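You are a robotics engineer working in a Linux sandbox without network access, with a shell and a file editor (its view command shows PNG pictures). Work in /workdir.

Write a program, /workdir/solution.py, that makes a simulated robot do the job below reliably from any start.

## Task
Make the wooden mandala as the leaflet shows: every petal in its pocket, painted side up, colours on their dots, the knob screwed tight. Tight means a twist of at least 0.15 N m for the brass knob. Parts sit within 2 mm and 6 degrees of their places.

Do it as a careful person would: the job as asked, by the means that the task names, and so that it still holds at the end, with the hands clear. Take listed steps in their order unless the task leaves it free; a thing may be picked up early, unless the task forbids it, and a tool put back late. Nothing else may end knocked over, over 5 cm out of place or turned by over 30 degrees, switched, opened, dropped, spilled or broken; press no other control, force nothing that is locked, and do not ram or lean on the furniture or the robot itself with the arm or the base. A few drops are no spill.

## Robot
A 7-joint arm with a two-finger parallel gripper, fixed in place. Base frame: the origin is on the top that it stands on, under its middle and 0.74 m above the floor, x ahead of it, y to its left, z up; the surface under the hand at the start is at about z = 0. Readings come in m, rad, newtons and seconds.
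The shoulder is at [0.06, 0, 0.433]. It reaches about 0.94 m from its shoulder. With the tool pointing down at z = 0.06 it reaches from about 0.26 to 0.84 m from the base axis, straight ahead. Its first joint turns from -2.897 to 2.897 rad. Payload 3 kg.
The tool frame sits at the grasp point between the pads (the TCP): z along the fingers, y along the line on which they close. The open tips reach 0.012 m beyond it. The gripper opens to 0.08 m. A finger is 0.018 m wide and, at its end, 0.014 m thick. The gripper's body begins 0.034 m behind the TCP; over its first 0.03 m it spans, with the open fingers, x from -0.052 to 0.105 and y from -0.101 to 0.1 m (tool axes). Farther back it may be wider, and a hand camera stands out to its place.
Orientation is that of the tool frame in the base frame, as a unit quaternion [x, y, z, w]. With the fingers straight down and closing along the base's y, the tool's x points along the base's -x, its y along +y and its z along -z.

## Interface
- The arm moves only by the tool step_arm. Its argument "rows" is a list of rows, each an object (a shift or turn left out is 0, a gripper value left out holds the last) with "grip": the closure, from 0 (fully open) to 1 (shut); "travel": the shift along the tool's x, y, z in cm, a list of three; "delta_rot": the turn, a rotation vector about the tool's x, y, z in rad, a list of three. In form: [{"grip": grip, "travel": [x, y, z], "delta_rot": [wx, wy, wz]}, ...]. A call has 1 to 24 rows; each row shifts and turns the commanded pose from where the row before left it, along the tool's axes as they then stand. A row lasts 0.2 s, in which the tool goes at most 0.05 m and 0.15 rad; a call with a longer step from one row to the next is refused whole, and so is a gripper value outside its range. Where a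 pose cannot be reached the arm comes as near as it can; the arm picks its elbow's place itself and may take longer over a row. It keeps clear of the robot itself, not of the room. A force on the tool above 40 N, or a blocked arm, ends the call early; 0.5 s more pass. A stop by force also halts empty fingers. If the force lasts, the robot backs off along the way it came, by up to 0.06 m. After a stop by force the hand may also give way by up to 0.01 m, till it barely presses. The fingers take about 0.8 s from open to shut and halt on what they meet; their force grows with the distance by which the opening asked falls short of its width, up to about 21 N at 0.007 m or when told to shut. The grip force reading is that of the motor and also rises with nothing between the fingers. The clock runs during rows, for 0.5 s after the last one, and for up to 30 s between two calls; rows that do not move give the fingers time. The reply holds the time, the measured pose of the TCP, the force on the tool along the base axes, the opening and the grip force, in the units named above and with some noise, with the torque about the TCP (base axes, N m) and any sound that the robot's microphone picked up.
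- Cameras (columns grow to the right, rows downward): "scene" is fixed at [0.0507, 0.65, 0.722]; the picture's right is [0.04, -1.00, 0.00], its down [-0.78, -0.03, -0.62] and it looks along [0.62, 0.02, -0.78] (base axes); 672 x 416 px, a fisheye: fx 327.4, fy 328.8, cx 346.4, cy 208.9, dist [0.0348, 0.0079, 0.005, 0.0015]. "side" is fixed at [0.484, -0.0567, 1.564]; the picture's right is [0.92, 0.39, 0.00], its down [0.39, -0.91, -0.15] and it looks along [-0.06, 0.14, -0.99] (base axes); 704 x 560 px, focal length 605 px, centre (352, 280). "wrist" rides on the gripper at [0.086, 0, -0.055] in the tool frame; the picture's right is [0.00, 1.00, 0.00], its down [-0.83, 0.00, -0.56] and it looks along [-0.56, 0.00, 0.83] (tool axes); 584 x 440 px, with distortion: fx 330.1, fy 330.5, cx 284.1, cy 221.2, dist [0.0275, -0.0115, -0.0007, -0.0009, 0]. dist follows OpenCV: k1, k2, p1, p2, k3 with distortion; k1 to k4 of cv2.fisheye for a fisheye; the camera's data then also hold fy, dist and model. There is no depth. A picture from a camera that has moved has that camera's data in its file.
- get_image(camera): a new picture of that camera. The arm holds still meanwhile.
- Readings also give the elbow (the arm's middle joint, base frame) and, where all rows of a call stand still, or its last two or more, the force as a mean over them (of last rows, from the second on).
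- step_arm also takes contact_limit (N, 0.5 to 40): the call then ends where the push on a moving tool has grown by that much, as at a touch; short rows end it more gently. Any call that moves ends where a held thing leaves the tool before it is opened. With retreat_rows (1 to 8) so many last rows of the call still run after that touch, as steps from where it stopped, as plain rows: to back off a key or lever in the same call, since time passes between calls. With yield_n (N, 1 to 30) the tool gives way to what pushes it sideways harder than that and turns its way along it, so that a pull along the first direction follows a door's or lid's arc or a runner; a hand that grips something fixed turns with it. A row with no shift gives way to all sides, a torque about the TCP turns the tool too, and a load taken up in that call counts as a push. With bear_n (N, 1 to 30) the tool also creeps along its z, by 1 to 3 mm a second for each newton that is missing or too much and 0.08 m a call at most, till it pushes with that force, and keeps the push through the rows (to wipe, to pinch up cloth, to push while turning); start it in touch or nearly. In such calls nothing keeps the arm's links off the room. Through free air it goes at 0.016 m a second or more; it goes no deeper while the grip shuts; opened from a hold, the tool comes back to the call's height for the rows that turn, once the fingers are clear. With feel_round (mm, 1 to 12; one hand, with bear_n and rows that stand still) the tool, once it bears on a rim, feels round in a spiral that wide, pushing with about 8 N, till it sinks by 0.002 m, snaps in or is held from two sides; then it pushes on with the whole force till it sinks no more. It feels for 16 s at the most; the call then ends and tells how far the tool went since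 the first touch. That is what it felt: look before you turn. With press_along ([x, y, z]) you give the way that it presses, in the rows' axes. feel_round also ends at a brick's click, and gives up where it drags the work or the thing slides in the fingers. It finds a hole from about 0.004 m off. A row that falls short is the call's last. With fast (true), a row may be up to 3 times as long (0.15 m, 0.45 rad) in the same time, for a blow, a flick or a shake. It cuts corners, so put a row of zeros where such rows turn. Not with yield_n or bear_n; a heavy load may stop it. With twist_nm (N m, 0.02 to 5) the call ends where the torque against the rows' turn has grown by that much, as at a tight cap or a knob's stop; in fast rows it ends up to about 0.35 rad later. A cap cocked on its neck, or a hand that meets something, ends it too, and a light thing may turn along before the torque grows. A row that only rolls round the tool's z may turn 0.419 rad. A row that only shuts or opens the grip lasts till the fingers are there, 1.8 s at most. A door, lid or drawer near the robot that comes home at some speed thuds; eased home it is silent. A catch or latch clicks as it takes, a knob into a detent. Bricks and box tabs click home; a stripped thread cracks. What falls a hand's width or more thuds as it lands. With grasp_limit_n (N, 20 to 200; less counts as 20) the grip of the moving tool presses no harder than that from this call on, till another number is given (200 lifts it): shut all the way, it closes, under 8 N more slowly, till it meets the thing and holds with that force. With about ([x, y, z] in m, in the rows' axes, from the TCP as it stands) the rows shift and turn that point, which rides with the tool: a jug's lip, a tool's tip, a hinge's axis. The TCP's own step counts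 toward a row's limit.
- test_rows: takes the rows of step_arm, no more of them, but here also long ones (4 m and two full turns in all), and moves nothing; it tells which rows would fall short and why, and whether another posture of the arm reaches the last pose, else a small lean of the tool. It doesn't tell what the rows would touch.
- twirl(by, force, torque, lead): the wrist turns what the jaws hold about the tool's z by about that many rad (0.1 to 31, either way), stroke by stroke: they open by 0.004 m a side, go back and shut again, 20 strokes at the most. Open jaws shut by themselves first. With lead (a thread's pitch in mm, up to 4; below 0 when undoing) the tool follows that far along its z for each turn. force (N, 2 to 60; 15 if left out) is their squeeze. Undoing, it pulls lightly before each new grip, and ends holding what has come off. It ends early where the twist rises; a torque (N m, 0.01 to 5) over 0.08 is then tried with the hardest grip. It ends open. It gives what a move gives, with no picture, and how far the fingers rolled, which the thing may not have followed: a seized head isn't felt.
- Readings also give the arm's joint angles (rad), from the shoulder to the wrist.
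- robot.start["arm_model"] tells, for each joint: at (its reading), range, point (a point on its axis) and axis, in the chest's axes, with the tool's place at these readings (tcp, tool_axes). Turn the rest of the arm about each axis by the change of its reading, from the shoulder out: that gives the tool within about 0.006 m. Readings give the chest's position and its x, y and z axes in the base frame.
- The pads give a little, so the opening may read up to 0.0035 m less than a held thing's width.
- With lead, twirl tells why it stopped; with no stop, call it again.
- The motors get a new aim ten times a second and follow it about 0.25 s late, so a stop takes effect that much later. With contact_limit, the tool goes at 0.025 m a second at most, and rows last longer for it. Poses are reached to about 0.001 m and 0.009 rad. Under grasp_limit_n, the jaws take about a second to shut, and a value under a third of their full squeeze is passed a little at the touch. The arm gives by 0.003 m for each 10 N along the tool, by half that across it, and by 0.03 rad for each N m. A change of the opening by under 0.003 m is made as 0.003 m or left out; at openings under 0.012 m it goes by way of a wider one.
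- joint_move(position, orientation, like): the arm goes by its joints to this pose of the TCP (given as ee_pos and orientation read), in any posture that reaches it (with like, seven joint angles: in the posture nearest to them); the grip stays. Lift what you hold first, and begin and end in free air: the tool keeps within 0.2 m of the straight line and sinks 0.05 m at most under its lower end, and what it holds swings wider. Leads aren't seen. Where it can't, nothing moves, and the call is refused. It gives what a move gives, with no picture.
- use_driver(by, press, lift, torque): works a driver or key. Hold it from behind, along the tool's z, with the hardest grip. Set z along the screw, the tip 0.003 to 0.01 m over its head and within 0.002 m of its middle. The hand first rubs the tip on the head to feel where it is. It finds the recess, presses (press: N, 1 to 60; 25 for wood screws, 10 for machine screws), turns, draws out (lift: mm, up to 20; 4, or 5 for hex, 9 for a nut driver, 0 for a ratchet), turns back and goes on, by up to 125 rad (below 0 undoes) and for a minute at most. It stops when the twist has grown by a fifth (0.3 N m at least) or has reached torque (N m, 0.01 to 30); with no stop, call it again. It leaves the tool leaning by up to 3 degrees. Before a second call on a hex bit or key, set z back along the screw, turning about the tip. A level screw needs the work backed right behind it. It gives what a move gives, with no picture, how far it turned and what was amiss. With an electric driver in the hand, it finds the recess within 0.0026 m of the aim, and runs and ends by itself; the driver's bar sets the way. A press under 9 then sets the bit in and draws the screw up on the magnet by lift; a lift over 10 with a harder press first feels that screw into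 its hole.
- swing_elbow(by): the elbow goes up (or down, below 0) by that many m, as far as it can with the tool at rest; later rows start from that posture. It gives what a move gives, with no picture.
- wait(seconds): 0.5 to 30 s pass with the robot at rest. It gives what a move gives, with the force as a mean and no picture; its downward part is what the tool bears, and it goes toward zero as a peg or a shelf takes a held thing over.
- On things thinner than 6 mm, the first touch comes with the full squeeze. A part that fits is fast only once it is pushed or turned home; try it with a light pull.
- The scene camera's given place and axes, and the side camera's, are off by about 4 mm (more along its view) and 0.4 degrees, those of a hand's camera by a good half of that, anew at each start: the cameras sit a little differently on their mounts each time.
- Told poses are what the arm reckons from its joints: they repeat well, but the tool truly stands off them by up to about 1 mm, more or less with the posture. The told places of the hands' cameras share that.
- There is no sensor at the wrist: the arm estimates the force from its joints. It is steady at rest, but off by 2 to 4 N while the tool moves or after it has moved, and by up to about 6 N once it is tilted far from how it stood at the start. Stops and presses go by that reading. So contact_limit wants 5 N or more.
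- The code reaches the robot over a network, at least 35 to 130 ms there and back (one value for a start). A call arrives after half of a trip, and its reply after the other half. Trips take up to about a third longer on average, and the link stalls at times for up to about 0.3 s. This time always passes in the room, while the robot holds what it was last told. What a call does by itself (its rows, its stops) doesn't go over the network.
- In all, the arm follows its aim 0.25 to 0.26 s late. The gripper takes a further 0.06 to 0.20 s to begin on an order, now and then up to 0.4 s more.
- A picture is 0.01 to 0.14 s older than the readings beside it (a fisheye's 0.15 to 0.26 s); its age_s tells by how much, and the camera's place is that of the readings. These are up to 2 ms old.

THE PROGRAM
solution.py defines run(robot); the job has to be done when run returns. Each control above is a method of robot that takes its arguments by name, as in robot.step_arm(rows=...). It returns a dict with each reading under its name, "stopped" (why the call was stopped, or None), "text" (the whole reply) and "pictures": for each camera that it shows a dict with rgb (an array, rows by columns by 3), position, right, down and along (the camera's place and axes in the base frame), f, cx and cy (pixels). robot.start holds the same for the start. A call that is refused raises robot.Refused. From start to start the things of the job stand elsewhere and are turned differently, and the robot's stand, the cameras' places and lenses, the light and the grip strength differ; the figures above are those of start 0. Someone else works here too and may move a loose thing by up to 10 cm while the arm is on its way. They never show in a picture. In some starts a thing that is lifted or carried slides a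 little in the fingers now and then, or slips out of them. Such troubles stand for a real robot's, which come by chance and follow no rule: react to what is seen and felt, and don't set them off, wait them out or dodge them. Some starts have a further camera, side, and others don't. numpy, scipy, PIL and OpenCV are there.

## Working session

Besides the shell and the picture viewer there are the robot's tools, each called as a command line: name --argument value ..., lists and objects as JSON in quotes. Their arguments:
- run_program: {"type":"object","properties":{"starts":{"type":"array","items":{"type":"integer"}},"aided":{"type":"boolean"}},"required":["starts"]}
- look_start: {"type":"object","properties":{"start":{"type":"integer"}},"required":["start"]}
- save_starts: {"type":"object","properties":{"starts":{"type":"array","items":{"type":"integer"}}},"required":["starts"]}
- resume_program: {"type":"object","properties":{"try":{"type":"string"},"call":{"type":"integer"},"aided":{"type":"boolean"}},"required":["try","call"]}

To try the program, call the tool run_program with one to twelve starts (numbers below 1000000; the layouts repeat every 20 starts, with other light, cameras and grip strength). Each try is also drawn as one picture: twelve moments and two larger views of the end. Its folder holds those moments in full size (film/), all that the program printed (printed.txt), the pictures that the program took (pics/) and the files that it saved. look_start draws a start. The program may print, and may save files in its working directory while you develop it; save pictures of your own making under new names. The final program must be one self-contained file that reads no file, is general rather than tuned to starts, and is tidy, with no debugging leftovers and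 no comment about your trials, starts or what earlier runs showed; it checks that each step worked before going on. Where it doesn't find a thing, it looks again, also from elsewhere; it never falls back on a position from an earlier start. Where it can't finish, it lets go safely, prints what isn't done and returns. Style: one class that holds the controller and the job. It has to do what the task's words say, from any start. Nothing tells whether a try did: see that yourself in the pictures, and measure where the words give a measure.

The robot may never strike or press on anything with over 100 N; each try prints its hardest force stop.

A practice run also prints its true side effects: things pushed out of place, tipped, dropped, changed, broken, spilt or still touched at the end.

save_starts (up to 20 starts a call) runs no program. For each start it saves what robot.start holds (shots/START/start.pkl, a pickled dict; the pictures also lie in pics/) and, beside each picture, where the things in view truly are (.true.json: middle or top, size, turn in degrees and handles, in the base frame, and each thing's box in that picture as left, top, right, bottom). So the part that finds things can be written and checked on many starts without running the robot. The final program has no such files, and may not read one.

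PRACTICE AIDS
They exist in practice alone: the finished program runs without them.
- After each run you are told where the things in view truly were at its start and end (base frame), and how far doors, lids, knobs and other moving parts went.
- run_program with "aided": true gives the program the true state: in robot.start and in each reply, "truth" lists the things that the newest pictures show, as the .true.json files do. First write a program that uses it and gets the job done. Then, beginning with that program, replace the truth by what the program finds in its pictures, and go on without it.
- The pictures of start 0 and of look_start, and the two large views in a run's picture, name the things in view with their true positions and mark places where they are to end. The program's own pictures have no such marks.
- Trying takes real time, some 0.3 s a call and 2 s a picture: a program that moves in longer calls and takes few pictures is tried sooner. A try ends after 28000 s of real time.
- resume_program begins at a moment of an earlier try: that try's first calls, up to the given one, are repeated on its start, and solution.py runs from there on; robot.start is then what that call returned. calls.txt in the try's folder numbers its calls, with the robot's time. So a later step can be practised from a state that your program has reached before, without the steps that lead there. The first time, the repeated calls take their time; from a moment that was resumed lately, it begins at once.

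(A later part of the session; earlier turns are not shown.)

```bash
cd /workdir; cat src/c_vision.py
```

```text
# ---------------------------------------------------------------- pictures

def make_view(picture, mount):
    """A wrist picture with its camera, whose told pose is corrected by the step mount."""
    u, _, vt = np.linalg.svd(np.array([picture['right'], picture['down'], picture['along']], float).T)
    told = pose_of(picture['position'], u @ vt)
    rgb = np.asarray(picture['rgb'], np.float32)
    hidden = np.ones(rgb.shape[:2], np.uint8)
    hidden[3:-3, 3:-3] = 0
    return SimpleNamespace(rgb=rgb, told=told, camera=nudge(told, mount), hidden=hidden,
                           focal=np.array([picture['f'], picture.get('fy', picture['f'])]),
                           centre=np.array([picture['cx'], picture['cy']]),
                           dist=np.r_[picture.get('dist', []), np.zeros(5)][:5])


def project(view, points, camera=None):
    camera = view.camera if camera is None else camera
    local = (points - camera[:3, 3]) @ camera[:3, :3]
    depth = np.maximum(local[..., 2], 1e-3)
    x, y = local[..., 0] / depth, local[..., 1] / depth
    k1, k2, p1, p2, k3 = view.dist
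    r2 = np.minimum(x * x + y * y, 2.0)
    radial = 1 + r2 * (k1 + r2 * (k2 + r2 * k3))
    twist = 2 * np.clip(x * y, -1, 1)
    u = x * radial + p1 * twist + p2 * (r2 + 2 * np.minimum(x * x, 2))
    v = y * radial + p2 * twist + p1 * (r2 + 2 * np.minimum(y * y, 2))
    return np.stack([u, v], -1) * view.focal + view.centre


def sample(image, pixels, mode=cv2.INTER_LINEAR):
    pixels = np.clip(pixels, -9, 9999).astype(np.float32)
    if pixels.ndim == 2:
        return sample(image, pixels[None], mode)[0]
    return cv2.remap(image, pixels, None, mode, borderMode=cv2.BORDER_REPLICATE)


def covered(view, solids, margin=3):
    """The view with the pixels that these convex solids cover marked as hidden."""
    hidden = view.hidden.copy()
    for corners in solids:
        ahead = (corners - view.camera[:3, 3]) @ view.camera[:3, 2] > 0.005
        if ahead.sum() > 2:
            hull = cv2.convexHull(np.clip(project(view, corners[ahead]), -9000, 9000).round().astype(np.int32))
            cv2.fillConvexPoly(hidden, hull, 1)
            cv2.polylines(hidden, [hull], True, 1, 2 * margin + 1)
    return SimpleNamespace(**{**vars(view), 'hidden': hidden})


def shown(view, points):
    return sample(view.hidden, project(view, points), cv2.INTER_NEAREST) == 0


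def plan_view(view, plane, half, cell):
    """The picture laid onto the x-y plane of a pose: colours, what is in sight, and the cells' places."""
    steps = np.arange(-round(half / cell), round(half / cell) + 1) * cell
    x, y = np.meshgrid(steps, steps)
    places = carry(plane, np.stack([x, y, np.zeros_like(x)], -1))
    pixels = project(view, places)
    blur = 0.4 * cell * view.focal[0] / np.linalg.norm(plane[:3, 3] - view.camera[:3, 3])
    rgb = cv2.GaussianBlur(view.rgb, (0, 0), blur) if blur > 0.5 else view.rgb
    return sample(rgb, pixels), sample(view.hidden, pixels, cv2.INTER_NEAREST) == 0, places


def grey(rgb):
    return rgb.mean(-1) + 12


def bluish(rgb):
    """Brightness in the colours that best tell white paint from wood."""
    return 0.25 * rgb[..., 1] + 0.75 * rgb[..., 2] + 12


def blueness(rgb):
    """Blue against red: high on white, lower on wood, lowest on brass, and the same in shadow."""
    return (rgb[..., 2] + 8) / (rgb[..., 0] + 8)


def detail(image, seen, fine, coarse):
    """What is left of an image without its grain and its slow changes of light."""
    seen = seen.astype(np.float32)
    sharp, soft = (cv2.GaussianBlur(image * seen, (0, 0), s) / (cv2.GaussianBlur(seen, (0, 0), s) + 1e-4)
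                   for s in (fine, coarse))
    return (sharp - soft) * seen


def painted(art, yaw, half, cell):
    """A print, turned by yaw, as the logarithm of its brightness in a plan view."""
    size, fine = 2 * round(half / cell) + 1, 4
    image = np.full((size * fine, size * fine), art.shade, np.float32)
    for outline, shade in art.marks:
        corners = (outline @ turn(2, yaw)[:2, :2].T / cell + size / 2) * fine - 0.5
        corners = [np.round(corners * 16).astype(np.int32)]
        if shade is None:
            cv2.polylines(image, corners, False, 0.15, max(1, round(0.0006 / cell * fine)), shift=4)
        else:
            cv2.fillPoly(image, corners, shade, shift=4)
    return np.log(cv2.resize(image, (size, size), interpolation=cv2.INTER_AREA))


def search(view, channel, art, rim, near, reach, cell, yaws, coarse=4):
    """The best match of a print, within the outline rim, in the plane of the pose near: (score, pose)."""
    half = np.linalg.norm(rim, axis=1).max() + cell
    rgb, seen, places = plan_view(view, nudge(near, [0, 0, art.z, 0, 0, 0]), round(half / cell) * cell + reach, cell)
    image = detail(np.log(channel(rgb)), seen, 0.8, coarse)
    best = (-1.0, near)
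    for yaw in yaws:
        template = painted(art, yaw, half, cell)
        inside = np.zeros_like(template)
        cv2.fillPoly(inside, [np.round(rim @ turn(2, yaw)[:2, :2].T / cell + len(inside) // 2).astype(np.int32)], 1)
        template = detail(template, np.ones_like(inside), 0.8, coarse) * inside
        power = cv2.matchTemplate(image * image, inside, cv2.TM_CCORR) + 1e-4 * inside.sum()
        score = cv2.matchTemplate(image, template, cv2.TM_CCORR) / np.sqrt(power * (template ** 2).sum())
        _, top, _, (column, row) = cv2.minMaxLoc(score)
        if top > best[0]:
            x, y = (np.array([column, row]) - len(score) // 2) * cell
            best = (top, near @ flat(x, y, 0, yaw))
    return best


def find_edges(view, image, art, pose, reach):
    """Looks across each edge of a print for its image, up to reach pixels away.

    Gives the print's points that were found, their pixels and normals in the picture, and how
    many points were in sight."""
    points = carry(pose, art.points)
    pixels = project(view, points)
    normals = art.normals @ pose[:3, :3].T
    along = project(view, points + 1e-4 * art.tangents @ pose[:3, :3].T) - pixels
    along /= np.linalg.norm(along, axis=1, keepdims=True) + 1e-12
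    across = along[:, ::-1] * [1, -1]
    across *= np.sign(((project(view, points + 1e-4 * normals) - pixels) * across).sum(1))[:, None]
    steps = np.arange(-reach - 3, reach + 3.1, 0.5)
    rungs = pixels[:, None] + steps[:, None] * across[:, None]
    profile = sum(sample(image, rungs + side * along[:, None], cv2.INTER_CUBIC) for side in (-0.8, 0, 0.8))
    profile /= profile.mean(1, keepdims=True)
    response = np.where(art.on_line[:, None], 9 * gaussian_filter1d(profile, 2.0, order=2, mode='nearest', truncate=6),
                        4 * gaussian_filter1d(profile, 1.5, order=1, mode='nearest'))[:, 5:-5]
    steps = steps[5:-5]
    index = (response * np.exp(-0.5 * (steps / reach) ** 2))[:, 1:-1].argmax(1) + 1
    rows = np.arange(len(index))
    for _ in range(2):
        index = np.clip(index + np.stack([response[rows, index + k] for k in (-1, 0, 1)]).argmax(0) - 1, 1, len(steps) - 2)
    before, peak, after = (response[rows, index + k] for k in (-1, 0, 1))
    shift = steps[index] + 0.25 * (before - after) / np.minimum(before - 2 * peak + after, -1e-9)
    in_sight = sample(view.hidden, pixels, cv2.INTER_NEAREST) == 0
    good = in_sight & (peak > 0.04) & (peak >= before) & (peak >= after)
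    return SimpleNamespace(points=art.points[good], pixels=(pixels + shift[:, None] * across)[good],
                           normals=across[good], in_sight=in_sight.sum())


def edge_errors(view, edges, pose, camera=None):
    return ((project(view, carry(pose, edges.points), camera) - edges.pixels) * edges.normals).sum(1)


def solve(errors, step, spread, tolerance):
    """Robust least squares on pixel errors, with a prior of the given spread round a zero step."""
    for _ in range(4):
        now = errors(step)
        slope = np.array([errors(step + 1e-6 * unit) - now for unit in np.eye(len(step))]).T / 1e-6
        weighted = slope.T / (1 + (now / tolerance) ** 2) / (2 * tolerance) ** 2
        step = step - np.linalg.solve(weighted @ slope + np.diag(spread ** -2), weighted @ now + step / spread ** 2)
    return step


def refine(view, image, art, guess, spread, reaches=(5, 3, 2)):
    """Fits a print to a picture, from a guess that is good to spread: (share of edges that fit, pose).

    art may be a function that gives the edges for a pose."""
    step = np.zeros(6)
    for reach in reaches:
        pose = nudge(guess, step)
        edges = find_edges(view, image, art(pose) if callable(art) else art, pose, reach)
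        if len(edges.points) < 12:
            return 0.0, guess
        step = solve(lambda s: edge_errors(view, edges, nudge(guess, s)), step, np.asarray(spread), reach / 6)
    pose = nudge(guess, step)
    return (np.abs(edge_errors(view, edges, pose)) < 0.8).sum() / edges.in_sight, pose


def silhouette(view, corners):
    """For refine(): the edges of a convex body's outline in a picture, with the outside the brighter."""
    def edges(pose):
        ring = corners[ConvexHull(project(view, carry(pose, corners))).vertices]
        runs = np.roll(ring, -1, axis=0) - ring
        counts = np.maximum(1, np.round(np.linalg.norm(runs, axis=1) / 0.0015)).astype(int)
        points = np.array([a + run * (k + 0.5) / n for a, run, n in zip(ring, runs, counts) for k in range(n)])
        return SimpleNamespace(points=points, normals=(points - corners.mean(0)) * 50, on_line=np.zeros(len(points), bool),
                               tangents=np.repeat(runs / np.linalg.norm(runs, axis=1)[:, None], counts, axis=0))
    return edges


def hue_of(rgb):
    """Hue in degrees and strength of colour, both as seen from the colour of wood."""
    level = np.log(rgb + 15)
    red, blue = level[..., 0] - level[..., 1] - 0.16, level[..., 2] - level[..., 1] + 0.2
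    return np.degrees(np.arctan2(blue, red)), np.hypot(red, blue)


def hue_gaps(hue):
    """How far a hue lies from that of each paint, along a new last axis."""
    return np.abs((np.asarray(hue)[..., None] - list(HUES.values()) + 180) % 360 - 180)


def spot_parts(view, table):
    """The patches on the table that look like parts, as (name, place)."""
    cell = 0.0025
    plane = nudge(table, [0, 0, 0.01, 0, 0, 0])
    rgb, seen, places = plan_view(view, plane, TABLE_SIDE, cell)
    local = carry(np.linalg.inv(table), places)
    rays = view.camera[:3, 3] - places
    seen &= ((local[..., 0] > TABLE_FRONT) & (local[..., 0] < TABLE_BACK - 0.012) & (np.abs(local[..., 1]) < TABLE_SIDE - 0.02)
             & (rays[..., 2] > 0.45 * np.linalg.norm(rays, axis=2)))
    if seen.sum() < 500:
        return []
    hue, strength = hue_of(rgb)
    painted_over = cv2.morphologyEx((seen & (strength > 0.34)).astype(np.uint8), cv2.MORPH_OPEN, np.ones((3, 3), np.uint8))
    paint = np.where(painted_over, hue_gaps(hue).argmin(-1), -1)
    light = np.where(seen, rgb.max(-1), np.median(rgb.max(-1)[seen]))
    dark = seen & (light < 0.55 * cv2.medianBlur(light.astype(np.uint8), 41))
    dark &= cv2.dilate(painted_over, np.ones((5, 5), np.uint8)) == 0
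    reach = cv2.getStructuringElement(cv2.MORPH_ELLIPSE, (25, 25)).astype(np.float32)
    sight = cv2.filter2D(seen.astype(np.float32), -1, reach / reach.sum())
    score, pose = search(view, grey, DISC_PRINT, DISC_OUTLINE, table, TABLE_SIDE - 0.04, 0.002, [0, 0.22], 4)
    spots = [('disc', pose[:3, 3])] if score > 0.5 else []
    for name, mask in [(name, paint == k) for k, name in enumerate(HUES)] + [('dotted', dark)]:
        if mask.sum() < 30:
            continue
        area = cv2.filter2D(mask.astype(np.float32), -1, reach) * (cell * 1000) ** 2
        mass = cv2.GaussianBlur(mask.astype(np.float32), (0, 0), 0.012 / cell)
        for row, column in np.argwhere((mass == maximum_filter(mass, 17)) & (area > 280) & (sight > 0.75)):
            place = places[row, column]
            if name == 'dotted':
                if mass[row, column] > 0.2 and all(np.linalg.norm(place - other) > 0.033 for _, other in spots):
                    spots.append((name, place))
            elif area[row, column] > 1200 or (name != 'yellow' and area[row, column] > 750):
                spots.append((name, place))
            elif name == 'yellow' and area[row, column] > 420:
                spots.append(('knob', place))
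    return spots


def fit_part(view, name, guess, spread, reaches=(4, 3, 2)):
    """Fits a part's print, or the knob's outline, to a picture: (share of edges that fit, pose)."""
    part = KINDS[name]
    if part.art is None:
        return refine(view, blueness(view.rgb), silhouette(view, part.body), guess, spread, reaches)
    return refine(view, grey(view.rgb), part.art, guess, spread, reaches)


def measure_part(view, name, near, reach, spread):
    """The pose of a part that lies face up within reach of the pose near, at any heading; or None."""
    part = KINDS[name]
    if part.art is None:
        share, pose = fit_part(view, name, near, np.r_[reach, reach, spread[2] / 3, 1e-3, 1e-3, 1e-3], (16, 8, 4, 2))
    else:
        yaws = np.arange(0, 2 * np.pi / part.repeats, 2 * np.pi / 56)
        share, pose = fit_part(view, name, search(view, grey, part.art, part.outline, near, reach, 0.001, yaws, 3)[1], spread)
    return pose if share > 0.7 and shown(view, carry(pose, part.body)).mean() > 0.7 else None
```

```bash
cd /workdir; cat src/d_arm.py
```

```text
# ---------------------------------------------------------------- the arm and the room

SHOULDER = np.array([0.06, 0, 0.433])
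UPPER_ARM, FOREARM, WRIST = np.array([[0.0825, 0, 0.316], [-0.0825, 0, 0.384], [-0.088, 0, 0.207]])
JOINT_LOW = np.array([-2.862, -1.728, -2.862, 0.105, -2.862, -0.576, -3.648])
JOINT_HIGH = np.array([2.862, 1.728, 2.862, 3.037, 2.862, 2.4, 2.077])
CAMERA_AT, CAMERA_TILT, WIDEST = np.array([0.086, 0, -0.055]), 0.597, 0.08


def box(x, y, z):
    return np.array([(a, b, c) for a in x for b in y for c in z], float)


def lattice(x, y, z, spacing=0.022):
    """Points over the surface of a box."""
    points = box(*(np.linspace(*span, 2 + int(np.ptp(span) / spacing)) for span in (x, y, z)))
    return points[((points == points.min(0)) | (points == points.max(0))).any(1)]


def solid(corners):
    """The planes that bound the convex hull of the corners."""
    return np.unique(ConvexHull(corners).equations.round(5), axis=0).astype(np.float32)


def distance(points, solids):
    """For each point, no more than its distance from the nearest solid; negative inside one."""
    cloud = points.reshape(-1, 3).T.astype(np.float32)
    nearest = np.full(cloud.shape[1], 1.0, np.float32)
    for planes in solids:
        nearest = np.minimum(nearest, (planes[:, :3] @ cloud + planes[:, 3:]).max(0))
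    return nearest.reshape(points.shape[:-1])


HAND = np.vstack([lattice((-0.033, 0.033), (-0.103, 0.103), (-0.115, -0.034)),
                  lattice((-0.053, -0.04), (-0.035, 0.035), (-0.11, -0.044)),
                  lattice((0.05, 0.105), (-0.03, 0.03), (-0.11, -0.046))])
PLATE = box((-0.2, 0.147), (-0.13, 0.22), (0.065, 0.1))
POLE = box((-0.21, -0.11), (0.12, 0.22), (-0.1, 1.5))
COLUMN = prism(circle(60, 0, 150, 12), 0.1, 0.52)
ROBOT_FOOT = box((-0.095, 0.135), (-0.095, 0.095), (0.1, 0.24))


def fingers(gap):
    """The corners of the two fingertips and the two shanks, in the tool frame."""
    tip = box((-0.009, 0.009), (0, 0.0145), (-0.008, 0.012))
    shank = np.vstack([box((-0.01, 0.01), (0, 0.017), [-0.008]), box((-0.011, 0.011), (0.008, 0.03), [-0.04])])
    return [(corners + [0, gap / 2, 0]) * [1, side, 1] for corners in (tip, shank) for side in (1, -1)]


def finger_points(gap):
    tip = lattice((-0.009, 0.009), (gap / 2, gap / 2 + 0.0145), (-0.008, 0.012), 0.006)
    return np.vstack([tip, tip * [1, -1, 1]] + [(ends[:4] + share * (ends[4:] - ends[:4]))
                                                for ends in fingers(gap)[2:] for share in (0.25, 0.5, 0.75, 1)])


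def slab(top):
    return np.array([[0, 0, 1, -top]], np.float32)


def arm_frames(joints):
    """The rotations of the seven links, the elbow, the wrist and the tool point."""
    rotations = [turn(2, joints[..., 0])]
    for k in range(1, 7):
        rotations.append(rotations[-1] @ turn(1 if k % 2 else 2, joints[..., k]))
    elbow = SHOULDER + rotations[2] @ UPPER_ARM
    wrist = elbow + rotations[3] @ FOREARM
    return rotations, elbow, wrist, wrist + rotations[5] @ WRIST


def tool_at(joints):
    rotations, _, _, tool = arm_frames(joints)
    return pose_of(tool, rotations[6])


def postures(pose, count=160):
    """The postures that reach a pose of the tool, found for a range of angles of the last joint."""
    q7 = np.linspace(JOINT_LOW[6], JOINT_HIGH[6], count)
    link6 = pose[:3, :3] @ turn(2, -q7)
    reach = pose[:3, 3] - link6 @ WRIST - SHOULDER
    cos, sin = UPPER_ARM @ FOREARM, -np.cross(UPPER_ARM, FOREARM)[1]
    bend = ((reach ** 2).sum(1) - UPPER_ARM @ UPPER_ARM - FOREARM @ FOREARM) / 2 / np.hypot(cos, sin)
    found = []
    with np.errstate(invalid='ignore'):
        q4 = np.arctan2(sin, cos) + np.arccos(bend)
        in_link4 = turn(1, -q4) @ UPPER_ARM + FOREARM
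        in_link6 = np.einsum('nji,nj->ni', link6, reach)
        swing = np.arccos(in_link4[:, 2] / np.hypot(in_link6[:, 0], in_link6[:, 2]))
        for side in (1, -1):
            q6 = wrap(np.arctan2(-in_link6[:, 0], in_link6[:, 2]) + side * swing)
            link5 = link6 @ turn(1, -q6)
            in_link5 = np.einsum('nji,nj->ni', link5, reach)
            q5 = wrap(np.arctan2(in_link4[:, 1], in_link4[:, 0]) - np.arctan2(in_link5[:, 1], in_link5[:, 0]))
            link3 = link5 @ turn(2, -q5) @ turn(1, -q4)
            q1, q3 = np.arctan2(link3[:, 1, 2], link3[:, 0, 2]), np.arctan2(link3[:, 2, 1], -link3[:, 2, 0])
            q2 = np.arccos(np.clip(link3[:, 2, 2], -1, 1))
            found += [np.c_[q1, q2, q3, q4, q5, q6, q7], np.c_[wrap(q1 + np.pi), -q2, wrap(q3 + np.pi), q4, q5, q6, q7]]
        found = np.vstack(found)
        return found[((found > JOINT_LOW + 0.05) & (found < JOINT_HIGH - 0.05)).all(1) & (np.abs(found[:, 2]) < 1.9)]


def link_room(joints, solids):
    """For each posture, the room between the links and the solids."""
    rotations, elbow, wrist, tool = arm_frames(joints)
    balls = ([(elbow, 3, (0, y, 0), 0.063) for y in (-0.05, 0.05)]
             + [(wrist, 4, at, radius) for at, radius in (
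                 ((0, 0, -0.33), 0.063), ((0, 0, -0.26), 0.063), ((0, 0.03, -0.2), 0.06), ((0, 0.08, -0.13), 0.04),
                 ((0, 0.08, -0.07), 0.04), ((0, 0.065, 0), 0.06))]
             + [(wrist, 5, at, 0.056) for at in ((0, 0, 0), (-0.045, 0, 0), (-0.088, 0, -0.02), (-0.088, 0, 0.025))]
             + [(tool, 6, (0, 0, -0.135), 0.048)] + [(tool, 6, (-0.042, y, -0.13), 0.032) for y in (-0.042, 0.042)])
    centres = np.stack([origin + rotations[link] @ np.array(at, float) for origin, link, at, _ in balls], 1)
    return (distance(centres, solids) - [ball[3] for ball in balls]).min(1)


def awkwardness(joints):
    """A cost for postures with the elbow off to a side, the arm stretched or a joint near its stop."""
    to_stop = np.minimum(joints - JOINT_LOW, JOINT_HIGH - joints)
    return (0.5 * np.abs(joints[:, 2]) + 0.15 * np.abs(joints[:, 4]) + 5 * np.maximum(0, 0.3 - to_stop).sum(1)
            + 4 * np.maximum(0, 0.9 - joints[:, 3]))


def grips(part, spare):
    """The ways to hold a part, the plainest first: (cost, the tool's pose in the part's frame, width)."""
    tilts = [0.0] if part is KNOB and not spare else [0, -0.15, 0.15, 0.3, 0.45, 0.6, 0.72, 0.85] + [-0.3, -0.5] * spare
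    found = []
    for number, (heading, x, y, width) in enumerate(part.holds + part.spare_holds * spare):
        for tilt in tilts:
            height = (0.003 if spare else part.sink) + 0.012 * np.cos(tilt) + 0.009 * abs(np.sin(tilt))
            cost = abs(tilt) * (1.5 if tilt > 0 else 3) + (0.25 * (number > 0) + 0.3 * abs(y) / 5) * (part.repeats == 1)
            found += [(cost, pose_of((x / 1000, y / 1000, height), pointing_down(np.radians(heading) + flip, tilt)),
                       width / 1000) for flip in (0, np.pi)]
    return sorted(found, key=lambda way: way[0])


def sweep_is_clear(start, end, shape, solids, lean=np.pi):
    """Whether the joints can go straight from one posture to another. shape holds the points that ride
    on the tool; lean limits how far the tool's vertical may swing on the way."""
    joints = np.linspace(start, end, 4 + int(np.abs(end - start).sum() / 0.06))
    rotations, _, _, tool = arm_frames(joints)
    straight = np.linspace(tool[0], tool[-1], len(tool))
    if (np.linalg.norm(tool - straight, axis=1).max() > 0.15 or tool[:, 2].min() < straight[:, 2].min() - 0.03
            or tool[:, 2].max() > straight[:, 2].max() + 0.06 or (rotations[6][:, 2] @ rotations[6][0, 2]).min() < np.cos(lean)):
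        return False
    allowed = np.minimum(0.006, 0.3 * np.minimum(*(np.linalg.norm(tool - tool[k], axis=1) for k in (0, -1))))
    links = link_room(joints, solids)
    if (links < allowed + min(0, links[0], links[-1]) - 1e-3).any():
        return False
    hand = distance(shape @ rotations[6].transpose(0, 2, 1) + tool[:, None], solids).min(1)
    return (hand > allowed + min(0, hand[0], hand[-1]) - 1e-3).all()


def route(start, goal, shape, solids, lean, rng):
    """Postures that lead clear of the solids from start to goal, keeping the tool low; or None."""
    if sweep_is_clear(start, goal, shape, solids, lean):
        return [goal]
    ends = [tool_at(start), tool_at(goal)]
    stops = [start, goal]
    for scatter, count in ((0.0, 0), (0.12, 60), (0.25, 120)):
        wishes = ([(share, np.array([0, 0, rise]), 0) for share in np.linspace(0, 1, 7) for rise in (0.02, 0.06, 0.15, 0.3)]
                  if not count else
                  [(rng.uniform(), np.r_[rng.normal(0, scatter, 2), 0.4 * rng.uniform() ** 2], rng.normal(0, 4 * scatter))
                   for _ in range(count)])
        for share, shift, spin in wishes:
            between = start + share * (goal - start)
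            pose = tool_at(between)
            vertical = (1 - share) * ends[0][2, :3] + share * ends[1][2, :3]
            levelling = Rotation.align_vectors([UP], [pose[:3, :3] @ vertical])[0].as_matrix()
            place = np.r_[pose[:2, 3], (1 - share) * ends[0][2, 3] + share * ends[1][2, 3]] + shift
            pose = pose_of(place, turn(2, spin) @ levelling @ pose[:3, :3])
            options = postures(pose, 80)
            if len(options) and distance(carry(pose, shape), solids).min() > 0.008:
                options = options[link_room(options, solids) > 0.01]
                if len(options):
                    stops.append(options[np.linalg.norm(options - between, axis=1).argmin()])
        joints = np.array(stops)
        toll = 0.5 + 5 * np.maximum(0, arm_frames(joints)[3][:, 2] - max(end[2, 3] for end in ends))
        cost = np.linalg.norm(joints[:, None] - joints, axis=2)
        queue, before = [(0.0, 0.0, 0, None)], {}
        while queue:
            _, spent, here, last = heapq.heappop(queue)
            if here in before or (last is not None and not sweep_is_clear(joints[last], joints[here], shape, solids, lean)):
                continue
            before[here] = last
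            if here == 1:
                path = [1]
                while before[path[0]]:
                    path.insert(0, before[path[0]])
                return list(joints[path])
            for onward in {1, *np.argsort(cost[here])[:24]} - set(before):
                total = spent + cost[here, onward] + toll[onward]
                heapq.heappush(queue, (total + cost[onward, 1], total, onward, here))
    return None
```

```bash
cd /workdir; sed -n 1,330p src/e_job.py
```

```text
# ---------------------------------------------------------------- the job

LIFT = 0.052                    # how far above its place the tool waits, and carries a part
TOUCH = 6                       # N: the push that counts as a touch
RESTING = (0.003, 0.003, 0.001, 0.01, 0.01, 0.1)    # how well a part's pose is known where it lies flat
ASKEW = (0.005, 0.005, 0.006, 0.3, 0.3, 0.2)        # and where it may not


class Mandala:
    """Finds the board and the parts, and puts them together in the leaflet's order."""

    def __init__(self, robot):
        self.robot = robot
        self.reading = robot.start
        self.aim = self.tool
        self.rng = np.random.default_rng(0)
        self.mount = np.zeros(6)    # correction to the told pose of the wrist camera
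        self.level = 0.0            # height of the table top
        self.board = None
        self.table = None           # frame on the table, with x from the board toward the leaflet
        self.walls = [solid(corners) for corners in (PLATE, POLE, COLUMN, ROBOT_FOOT)]
        self.seats = []             # places on the board: name, pose in the board's frame, filled
        self.loose = []             # parts lying about: name, pose, exact, misses
        self.held = None            # the part in the fingers: name, pose in the tool frame, width

    # ------------------------------------------------------------ moving

    @property
    def tool(self):
        return pose_of(self.reading['ee_pos'], Rotation.from_quat(self.reading['orientation']).as_matrix())

    @property
    def joints(self):
        return np.array(self.reading['joint angles'])

    @property
    def gap(self):
        return self.reading['finger_gap']

    def command(self, control, **arguments):
        """Runs a control of the robot. True if it ran to its end."""
        try:
            self.reading = getattr(self.robot, control)(**arguments)
        except self.robot.Refused:
            return False
        if self.reading['stopped']:
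            self.aim = self.tool
        return not self.reading['stopped']

    def glide(self, goal, stride=0.02, **options):
        """Moves the tool in a straight line. True if nothing stopped it."""
        shift, spin = goal[:3, 3] - self.aim[:3, 3], offset(self.aim, goal)[3:]
        count = int(np.clip(max(np.linalg.norm(shift) / stride, np.linalg.norm(spin) / 0.1) + 1, 1, 24))
        rows = [{'travel': (100 * shift @ nudge(self.aim, np.r_[0, 0, 0, spin * k / count])[:3, :3] / count).tolist(),
                 'delta_rot': (spin / count).tolist()} for k in range(count)]
        if not self.command('step_arm', rows=rows, **options):
            return False
        self.aim = goal
        return np.linalg.norm(self.tool[:3, 3] - goal[:3, 3]) < 0.005

    def rise(self, height):
        return self.glide(shifted(self.aim, height * UP))

    def close_in(self, goal):
        """Comes straight down to a pose, making up on the way for what the joints lag behind."""
        heights = (0.009, 0.005, 0.002, 0.0008, 0.0004, 0.0)
        if not self.glide(shifted(goal, heights[0] * UP)):
            return False
        for here, onward in zip(heights, heights[1:]):
            error = offset(self.tool, shifted(goal, here * UP))
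            if here < 0.001 and np.linalg.norm((goal[:3, :3] @ error[:3])[:2]) < 0.00025:
                break
            if not self.glide(shifted(nudge(self.aim, 0.7 * error), (onward - here) * UP)):
                return False
        return True

    def set_gap(self, gap):
        if abs(gap - self.gap) > 0.002:
            self.command('step_arm', rows=[{'grip': float(np.clip(1 - gap / WIDEST, 0, 1))}])

    def travel(self, goal):
        """Takes the arm to a posture, round everything that is known. True if it got there."""
        shape = np.vstack([HAND, *fingers(self.gap)] + ([carry(self.held.pose, KINDS[self.held.name].body)] if self.held else []))
        for _ in range(3):
            path = route(self.joints, goal, shape, self.walls + self.clutter(), 0.3 if self.held else np.pi, self.rng)
            if path is None:
                return False
            for joints in path:
                pose, before = tool_at(joints), self.reading
                if not self.command('joint_move', position=pose[:3, 3].tolist(), like=joints.tolist(),
                                    orientation=Rotation.from_matrix(pose[:3, :3]).as_quat().tolist()):
                    break
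                self.aim = pose
                if np.abs(self.joints - joints).max() > 0.25 and joints is not path[-1]:
                    break
            else:
                return True
            if self.reading is not before and self.reading['stopped']:
                return False
            self.rise(0.02)
        return False

    # ------------------------------------------------------------ what stands in the way

    def clutter(self):
        """Solids that enclose all the low things, for ways through the air."""
        if self.table is None:
            return [slab(0.3)]
        hub = 0.075 if any(seat.filled for seat in self.seats if seat.name == 'knob') else 0.06
        return [slab(self.level + 0.024), solid(carry(self.board, prism(circle(0, 0, 300, 8), -0.1, 0.04))),
                solid(carry(self.board, prism(circle(0, 0, 50, 6), 0, hub)))]

    def on_board(self, but=None):
        """The corners of all that stands up from the board."""
        return [carry(self.board, HUB), carry(self.board, STUD)] + [
            carry(self.board @ seat.pose, KINDS[seat.name].body) for seat in self.seats if seat.filled and seat is not but]

    def things_near(self, pose, but=None):
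        """The true shapes of the low things round a pose."""
        bodies = [carry(item.pose, KINDS[item.name].body if item.exact else prism(circle(0, 0, 40, 8), 0, 0.019))
                  for item in self.loose if item is not but and (item.exact or apart(item.pose, self.board) > BOARD_RADIUS)]
        bodies = [body for body in bodies + self.on_board() if np.linalg.norm(body.mean(0) - pose[:3, 3]) < 0.2]
        bodies.append(carry(self.board, prism(circle(0, 0, 280, 24), 0, BOARD_TOP)))
        return [slab(self.level)] + [solid(body) for body in bodies]

    def stances(self, tool, gap, things, rise):
        """The postures from which the tool can come in to a pose from rise above it, and their costs; or None."""
        stud = solid(carry(self.board, prism(circle(0, 0, 28, 6), 0, STUD_TOP)))
        path = [shifted(tool, share * rise) for share in (0, 0.2, 0.5, 1)]
        if distance(np.array([carry(pose, finger_points(gap)) for pose in path]), things).min() < 0.0002:
            return None
        hand = np.array([carry(pose, np.vstack([HAND, *fingers(gap)])) for pose in path])
        room = min(distance(hand, self.walls).min(), distance(hand[:, :len(HAND)], things + [stud]).min() + 0.001)
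        if room < 0.003:
            return None
        low, high = (joints[link_room(joints, self.walls + self.clutter()) > 0.004] if len(joints) else joints
                     for joints in (postures(path[0]), postures(path[-1])))
        if not len(low) or not len(high):
            return None
        change = np.linalg.norm(high[:, None] - low, axis=2)
        cost = awkwardness(low)[change.argmin(1)] + awkwardness(high) + change.min(1) + 60 * max(0, 0.015 - room)
        good = change.min(1) < 0.8
        return SimpleNamespace(joints=high[good], cost=cost[good] / 2) if good.any() else None

    def choose_grip(self, item, places, spare=False):
        """The best way to take a part and put it down at one of the places, given as (cost, pose, seat); or None."""
        best, things = None, self.things_near(item.pose, item)
        there = [self.things_near(pose, item) for _, pose, _ in places]
        for cost, grip, width in grips(KINDS[item.name], spare):
            if best and cost + min(place[0] for place in places) > best.cost - 0.3:
                break
            tool = item.pose @ grip
            cost += 2 * sum(np.linalg.norm(offset(tool, failed) * [30, 30, 30, 1, 1, 1]) < 0.35 for failed in item.failed)
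            back = -tool[:3, 2] * [1, 1, 0]
            ways = ((opening, rise, self.stances(tool, opening, things, rise)) for opening in (width + 0.013, width + 0.005)
                    for rise in [LIFT * UP] + [LIFT * (UP + 1.3 * back)] * bool(np.linalg.norm(back) > 0.25))
            opening, rise, start = next((way for way in ways if way[2]), (None, None, None))
            if start is None:
                continue
            cost += 0.4 * (opening < width + 0.01) + 0.3 * bool(rise[:2].any())
            start.cost += 0.05 * np.linalg.norm(start.joints - self.joints, axis=1)
            for (extra, pose, seat), obstacles in zip(places, there):
                end = self.stances(pose @ grip, width + 0.004, obstacles, self.lift_over(pose) * UP)
                if end is None:
                    continue
                total = (cost + extra + start.cost[:, None] + end.cost
                         + 0.15 * np.linalg.norm(start.joints[:, None] - end.joints, axis=2))
                if best is None or total.min() < best.cost:
                    first, last = np.unravel_index(total.argmin(), total.shape)
                    best = SimpleNamespace(cost=total.min(), grip=grip, width=width, opening=opening, rise=rise, pose=pose,
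                                           seat=seat, start=start.joints[first], end=end.joints[last])
        return best

    def lift_over(self, pose):
        """How far above its place a part waits."""
        return max(LIFT - max(0, pose[2, 3] - self.level - 0.02), 0.03)

    # ------------------------------------------------------------ looking

    def look(self):
        picture = self.robot.get_image(camera='wrist')['pictures']['wrist']
        return covered(make_view(picture, self.mount), [carry(self.tool, corners) for corners in fingers(self.gap)],
                       4 if self.board is not None else 12)

    def behind_things(self, view):
        """The view without what the stand, the leaflet and a held part hide of the table."""
        bodies = [PLATE, POLE, COLUMN, ROBOT_FOOT] + ([] if self.table is None else [carry(self.table, SHEET)])
        if self.held:
            bodies.append(carry(self.tool @ self.held.pose, KINDS[self.held.name].body))
        return covered(view, bodies)

    def look_at(self, point, reach, slant=0.3, headings=None, vary=0.0):
        """Takes a picture of a point from about reach away, slant off the vertical if it can; or None."""
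        solids, options = self.walls + self.clutter(), []
        shape = np.vstack([HAND, *fingers(WIDEST)])
        for heading in np.arange(12) * np.pi / 6 if headings is None else headings:
            for lean in (-0.3, 0.0, 0.3, 0.6, 0.85):
                axes = pointing_down(heading, CAMERA_TILT - lean)
                eye = point - reach * (turn(2, heading) @ [np.sin(lean), 0, -np.cos(lean)])
                tool = pose_of(eye - axes @ CAMERA_AT, axes)
                sight = np.linspace(eye, point + 0.02 * UP, 20)
                if distance(carry(tool, shape), solids).min() < 0.015:
                    continue
                joints = postures(tool, 80)
                joints = joints[link_room(joints, solids) > 0.015] if len(joints) else joints
                if len(joints):
                    cost = 0.5 * awkwardness(joints) + 0.2 * np.linalg.norm(joints - self.joints, axis=1)
                    blocked = 150 * max(0, 0.025 - distance(sight, self.walls).min())
                    options.append((cost.min() + 1.5 * abs(lean - slant) + blocked + vary * self.rng.uniform(),
                                    joints[cost.argmin()]))
        self.set_gap(WIDEST)
        for _, joints in sorted(options, key=lambda option: option[0])[:4]:
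            if self.travel(joints):
                return self.look()
        return None

    def search_board(self, view, near, reach):
        """The board's pose, up to a seventh of a turn, if it shows within reach of the pose near."""
        yaws = (np.arange(12) / 12 - 0.5) * 2 * np.pi / POCKETS
        _, pose = search(view, bluish, BOARD, circle(0, 0, 296, 32), near, reach, 0.003, yaws, 5)
        share, pose = refine(view, bluish(view.rgb), BOARD, pose, (0.01, 0.01, 0.003, 0.003, 0.003, 0.1), (8, 4, 2))
        return pose if share > 0.6 and shown(view, carry(pose, BOARD.points)).sum() > 100 else None

    def track_board(self, view):
        """Measures the board anew, since it may have been pushed. True if the picture shows it."""
        view = covered(self.behind_things(view), self.on_board())
        guess = flat(*self.board[:2, 3], self.level, yaw_of(self.board))
        share, pose = refine(view, bluish(view.rgb), BOARD, guess, (0.005, 0.005, 0.0006, 0.001, 0.001, 0.05), (10, 4, 2))
        if share < 0.7:
            return False
        self.board = pose
        return True

    def pocket_hues(self, view, board):
        """The hues of the dots in the outer pockets, or of the petals on them."""
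        patch = at_height(np.vstack([circle(1000 * COLOUR_DOT, 0, size, 8) for size in (4, 9)]), 0.02)
        return hue_of(np.array([np.median(sample(view.rgb, project(view, carry(board @ flat(0, 0, 0, angle), patch))), axis=0)
                                for angle in (2 * np.arange(POCKETS) + 1) * np.pi / POCKETS]))[0]

    def find_board(self):
        """Looks round for the board, from high up."""
        for heading in (0, -0.7, 0.7, -1.2, 1.2):
            ahead = turn(2, heading) @ [1, 0, 0]
            tool = pose_of(SHOULDER * [1, 0, 0] + (0.32 if abs(heading) < 1 else 0.22) * ahead + 0.5 * UP, pointing_down(heading, 0.3))
            joints = postures(tool)
            if self.travel(joints[awkwardness(joints).argmin()]):
                view = covered(self.look(), [] if self.board is None else [])
                pose = self.search_board(self.behind_things(view), flat(*(0.4 * ahead[:2]), self.level), 0.45)
                if pose is not None:
                    return view, flat(*pose[:2, 3], self.level, yaw_of(pose))
        raise RuntimeError('I cannot find the board')

    def find_leaflet(self, view):
        """Finds the leaflet's stand, and with it the bounds of the table."""
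        for attempt in range(6):
            if view is not None:
                score, pose = search(self.behind_things(view), blueness, SHEET_EDGE, SHEET_EDGE_RIM,
                                     flat(*self.board[:2, 3], self.level), 0.12, 0.004, np.arange(144) * np.pi / 72, 5)
                ends = carry(pose, np.array([[0.166, -0.225, 0], [0.166, 0.225, 0]]))
                if score > 0.55 and shown(view, ends).sum() >= (2 if attempt < 2 else 1):
                    self.table = pose
                    fences = [((1, 0, 0), TABLE_BACK), ((0, 1, 0), TABLE_SIDE), ((0, -1, 0), TABLE_SIDE)]
                    self.walls += [solid(carry(pose, SHEET))] + [
                        np.array([np.r_[-pose[:3, :3] @ way, pose[:3, :3] @ way @ pose[:3, 3] + far]], np.float32)
                        for way, far in fences]
                    return
            view = self.look_at(self.board[:3, 3], 0.52, 0.0, vary=attempt)
        raise RuntimeError('I cannot find the leaflet')

    def calibrate(self):
        """Measures the board and the true seat of the camera together, from pictures all round the board."""
        bearing = np.arctan2(self.board[1, 3], self.board[0, 3] - SHOULDER[0])
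        shots = []
        for side, reach, slant in ((0, 0.3, 0.0), (-1.5, 0.24, 0.6), (0, 0.22, 0.85), (1.5, 0.24, 0.6), (3.1, 0.24, 0.3),
                                   (0.8, 0.3, 0.6), (-0.8, 0.3, 0.3)):
            view = self.look_at(self.board[:3, 3] + 0.02 * UP, reach, slant, bearing + side + np.array([0, -0.35, 0.35]))
            if view is None:
                continue
            clear = covered(self.behind_things(view), self.on_board(), 8)
            pose = self.search_board(clear, self.board, 0.12)
            if pose is not None:
                if apart(pose, self.board) > 0.015:
                    shots = []
                if not shots:
                    self.board = flat(*pose[:2, 3], self.level, yaw_of(pose))
                shots.append((view, find_edges(clear, bluish(view.rgb), BOARD, pose, 2), self.pocket_hues(view, pose)))
            if len(shots) == 5:
                break
        if len(shots) < 3:
            raise RuntimeError('I cannot see the board from enough sides')

        def errors(step):
            return np.concatenate([edge_errors(view, edges, nudge(self.board, step[:6]),
                                               nudge(nudge(view.told, step[6:12]), step[12 + 6 * k:18 + 6 * k]))
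                                   for k, (view, edges, _) in enumerate(shots)])
        spread = np.r_[0.02, 0.02, 0.0007, 1e-5, 1e-5, 0.1, [0.004] * 3, [0.006] * 3, ([3e-4] * 3 + [6e-4] * 3) * len(shots)]
        step = solve(errors, solve(errors, np.zeros(len(spread)), spread, 4), spread, 0.4)
        self.board, self.mount = nudge(self.board, step[:6]), step[6:12]
        self.level = self.board[2, 3]
        _, paints = linear_sum_assignment(np.median([hue_gaps(hues) for _, _, hues in shots], axis=0))
        places = ([(list(HUES)[paint], 2 * k + 1, OUTER_SEAT, POCKET_FLOOR) for k, paint in enumerate(paints)]
                  + [('dotted', 2 * k, INNER_SEAT, POCKET_FLOOR) for k in range(POCKETS)]
                  + [('disc', 0, 0, HUB_TOP), ('knob', 0, 0, HUB_TOP + DISC.height)])
        self.seats = [SimpleNamespace(name=name, pose=flat(0, 0, 0, k * np.pi / POCKETS) @ flat(radius, 0, z), filled=False)
                      for name, k, radius, z in places]

    def add_loose(self, name, pose, exact):
        self.loose.append(SimpleNamespace(name=name, pose=pose, exact=exact, misses=0, failed=[]))
        return self.loose[-1]

    def note_parts(self, view, board_too=False):
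        """Brings the list of loose parts up to date with what a picture shows."""
        view = self.behind_things(view)
        bare = covered(view, self.on_board()[2:] if board_too else [carry(self.board, prism(circle(0, 0, 284, 24), 0, 0.036))])
        dots = [carry(self.board @ seat.pose, np.array([COLOUR_DOT - OUTER_SEAT, 0, 0])) for seat in self.seats
                if seat.name == 'yellow' and not seat.filled]
        spots = [(name, flat(*place[:2], self.level)) for name, place in spot_parts(bare, self.table)
                 if name != 'knob' or all(np.linalg.norm(place - dot) > 0.02 for dot in dots)]
        seen = []
        for name, pose in spots:
            item = min((item for item in self.loose if item.name == name and apart(item.pose, pose) < 0.035
                        and not any(item is other for other in seen)), key=lambda item: apart(item.pose, pose), default=None)
            item = item or self.add_loose(name, pose, False)
            seen.append(item)
            if np.linalg.norm(pose[:3, 3] - view.camera[:3, 3]) < 0.3:
                exact = self.measure(view, name, pose)
                if exact is not None:
                    item.pose, item.exact = exact, True
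                elif not item.exact or apart(item.pose, pose) > 0.015:
```

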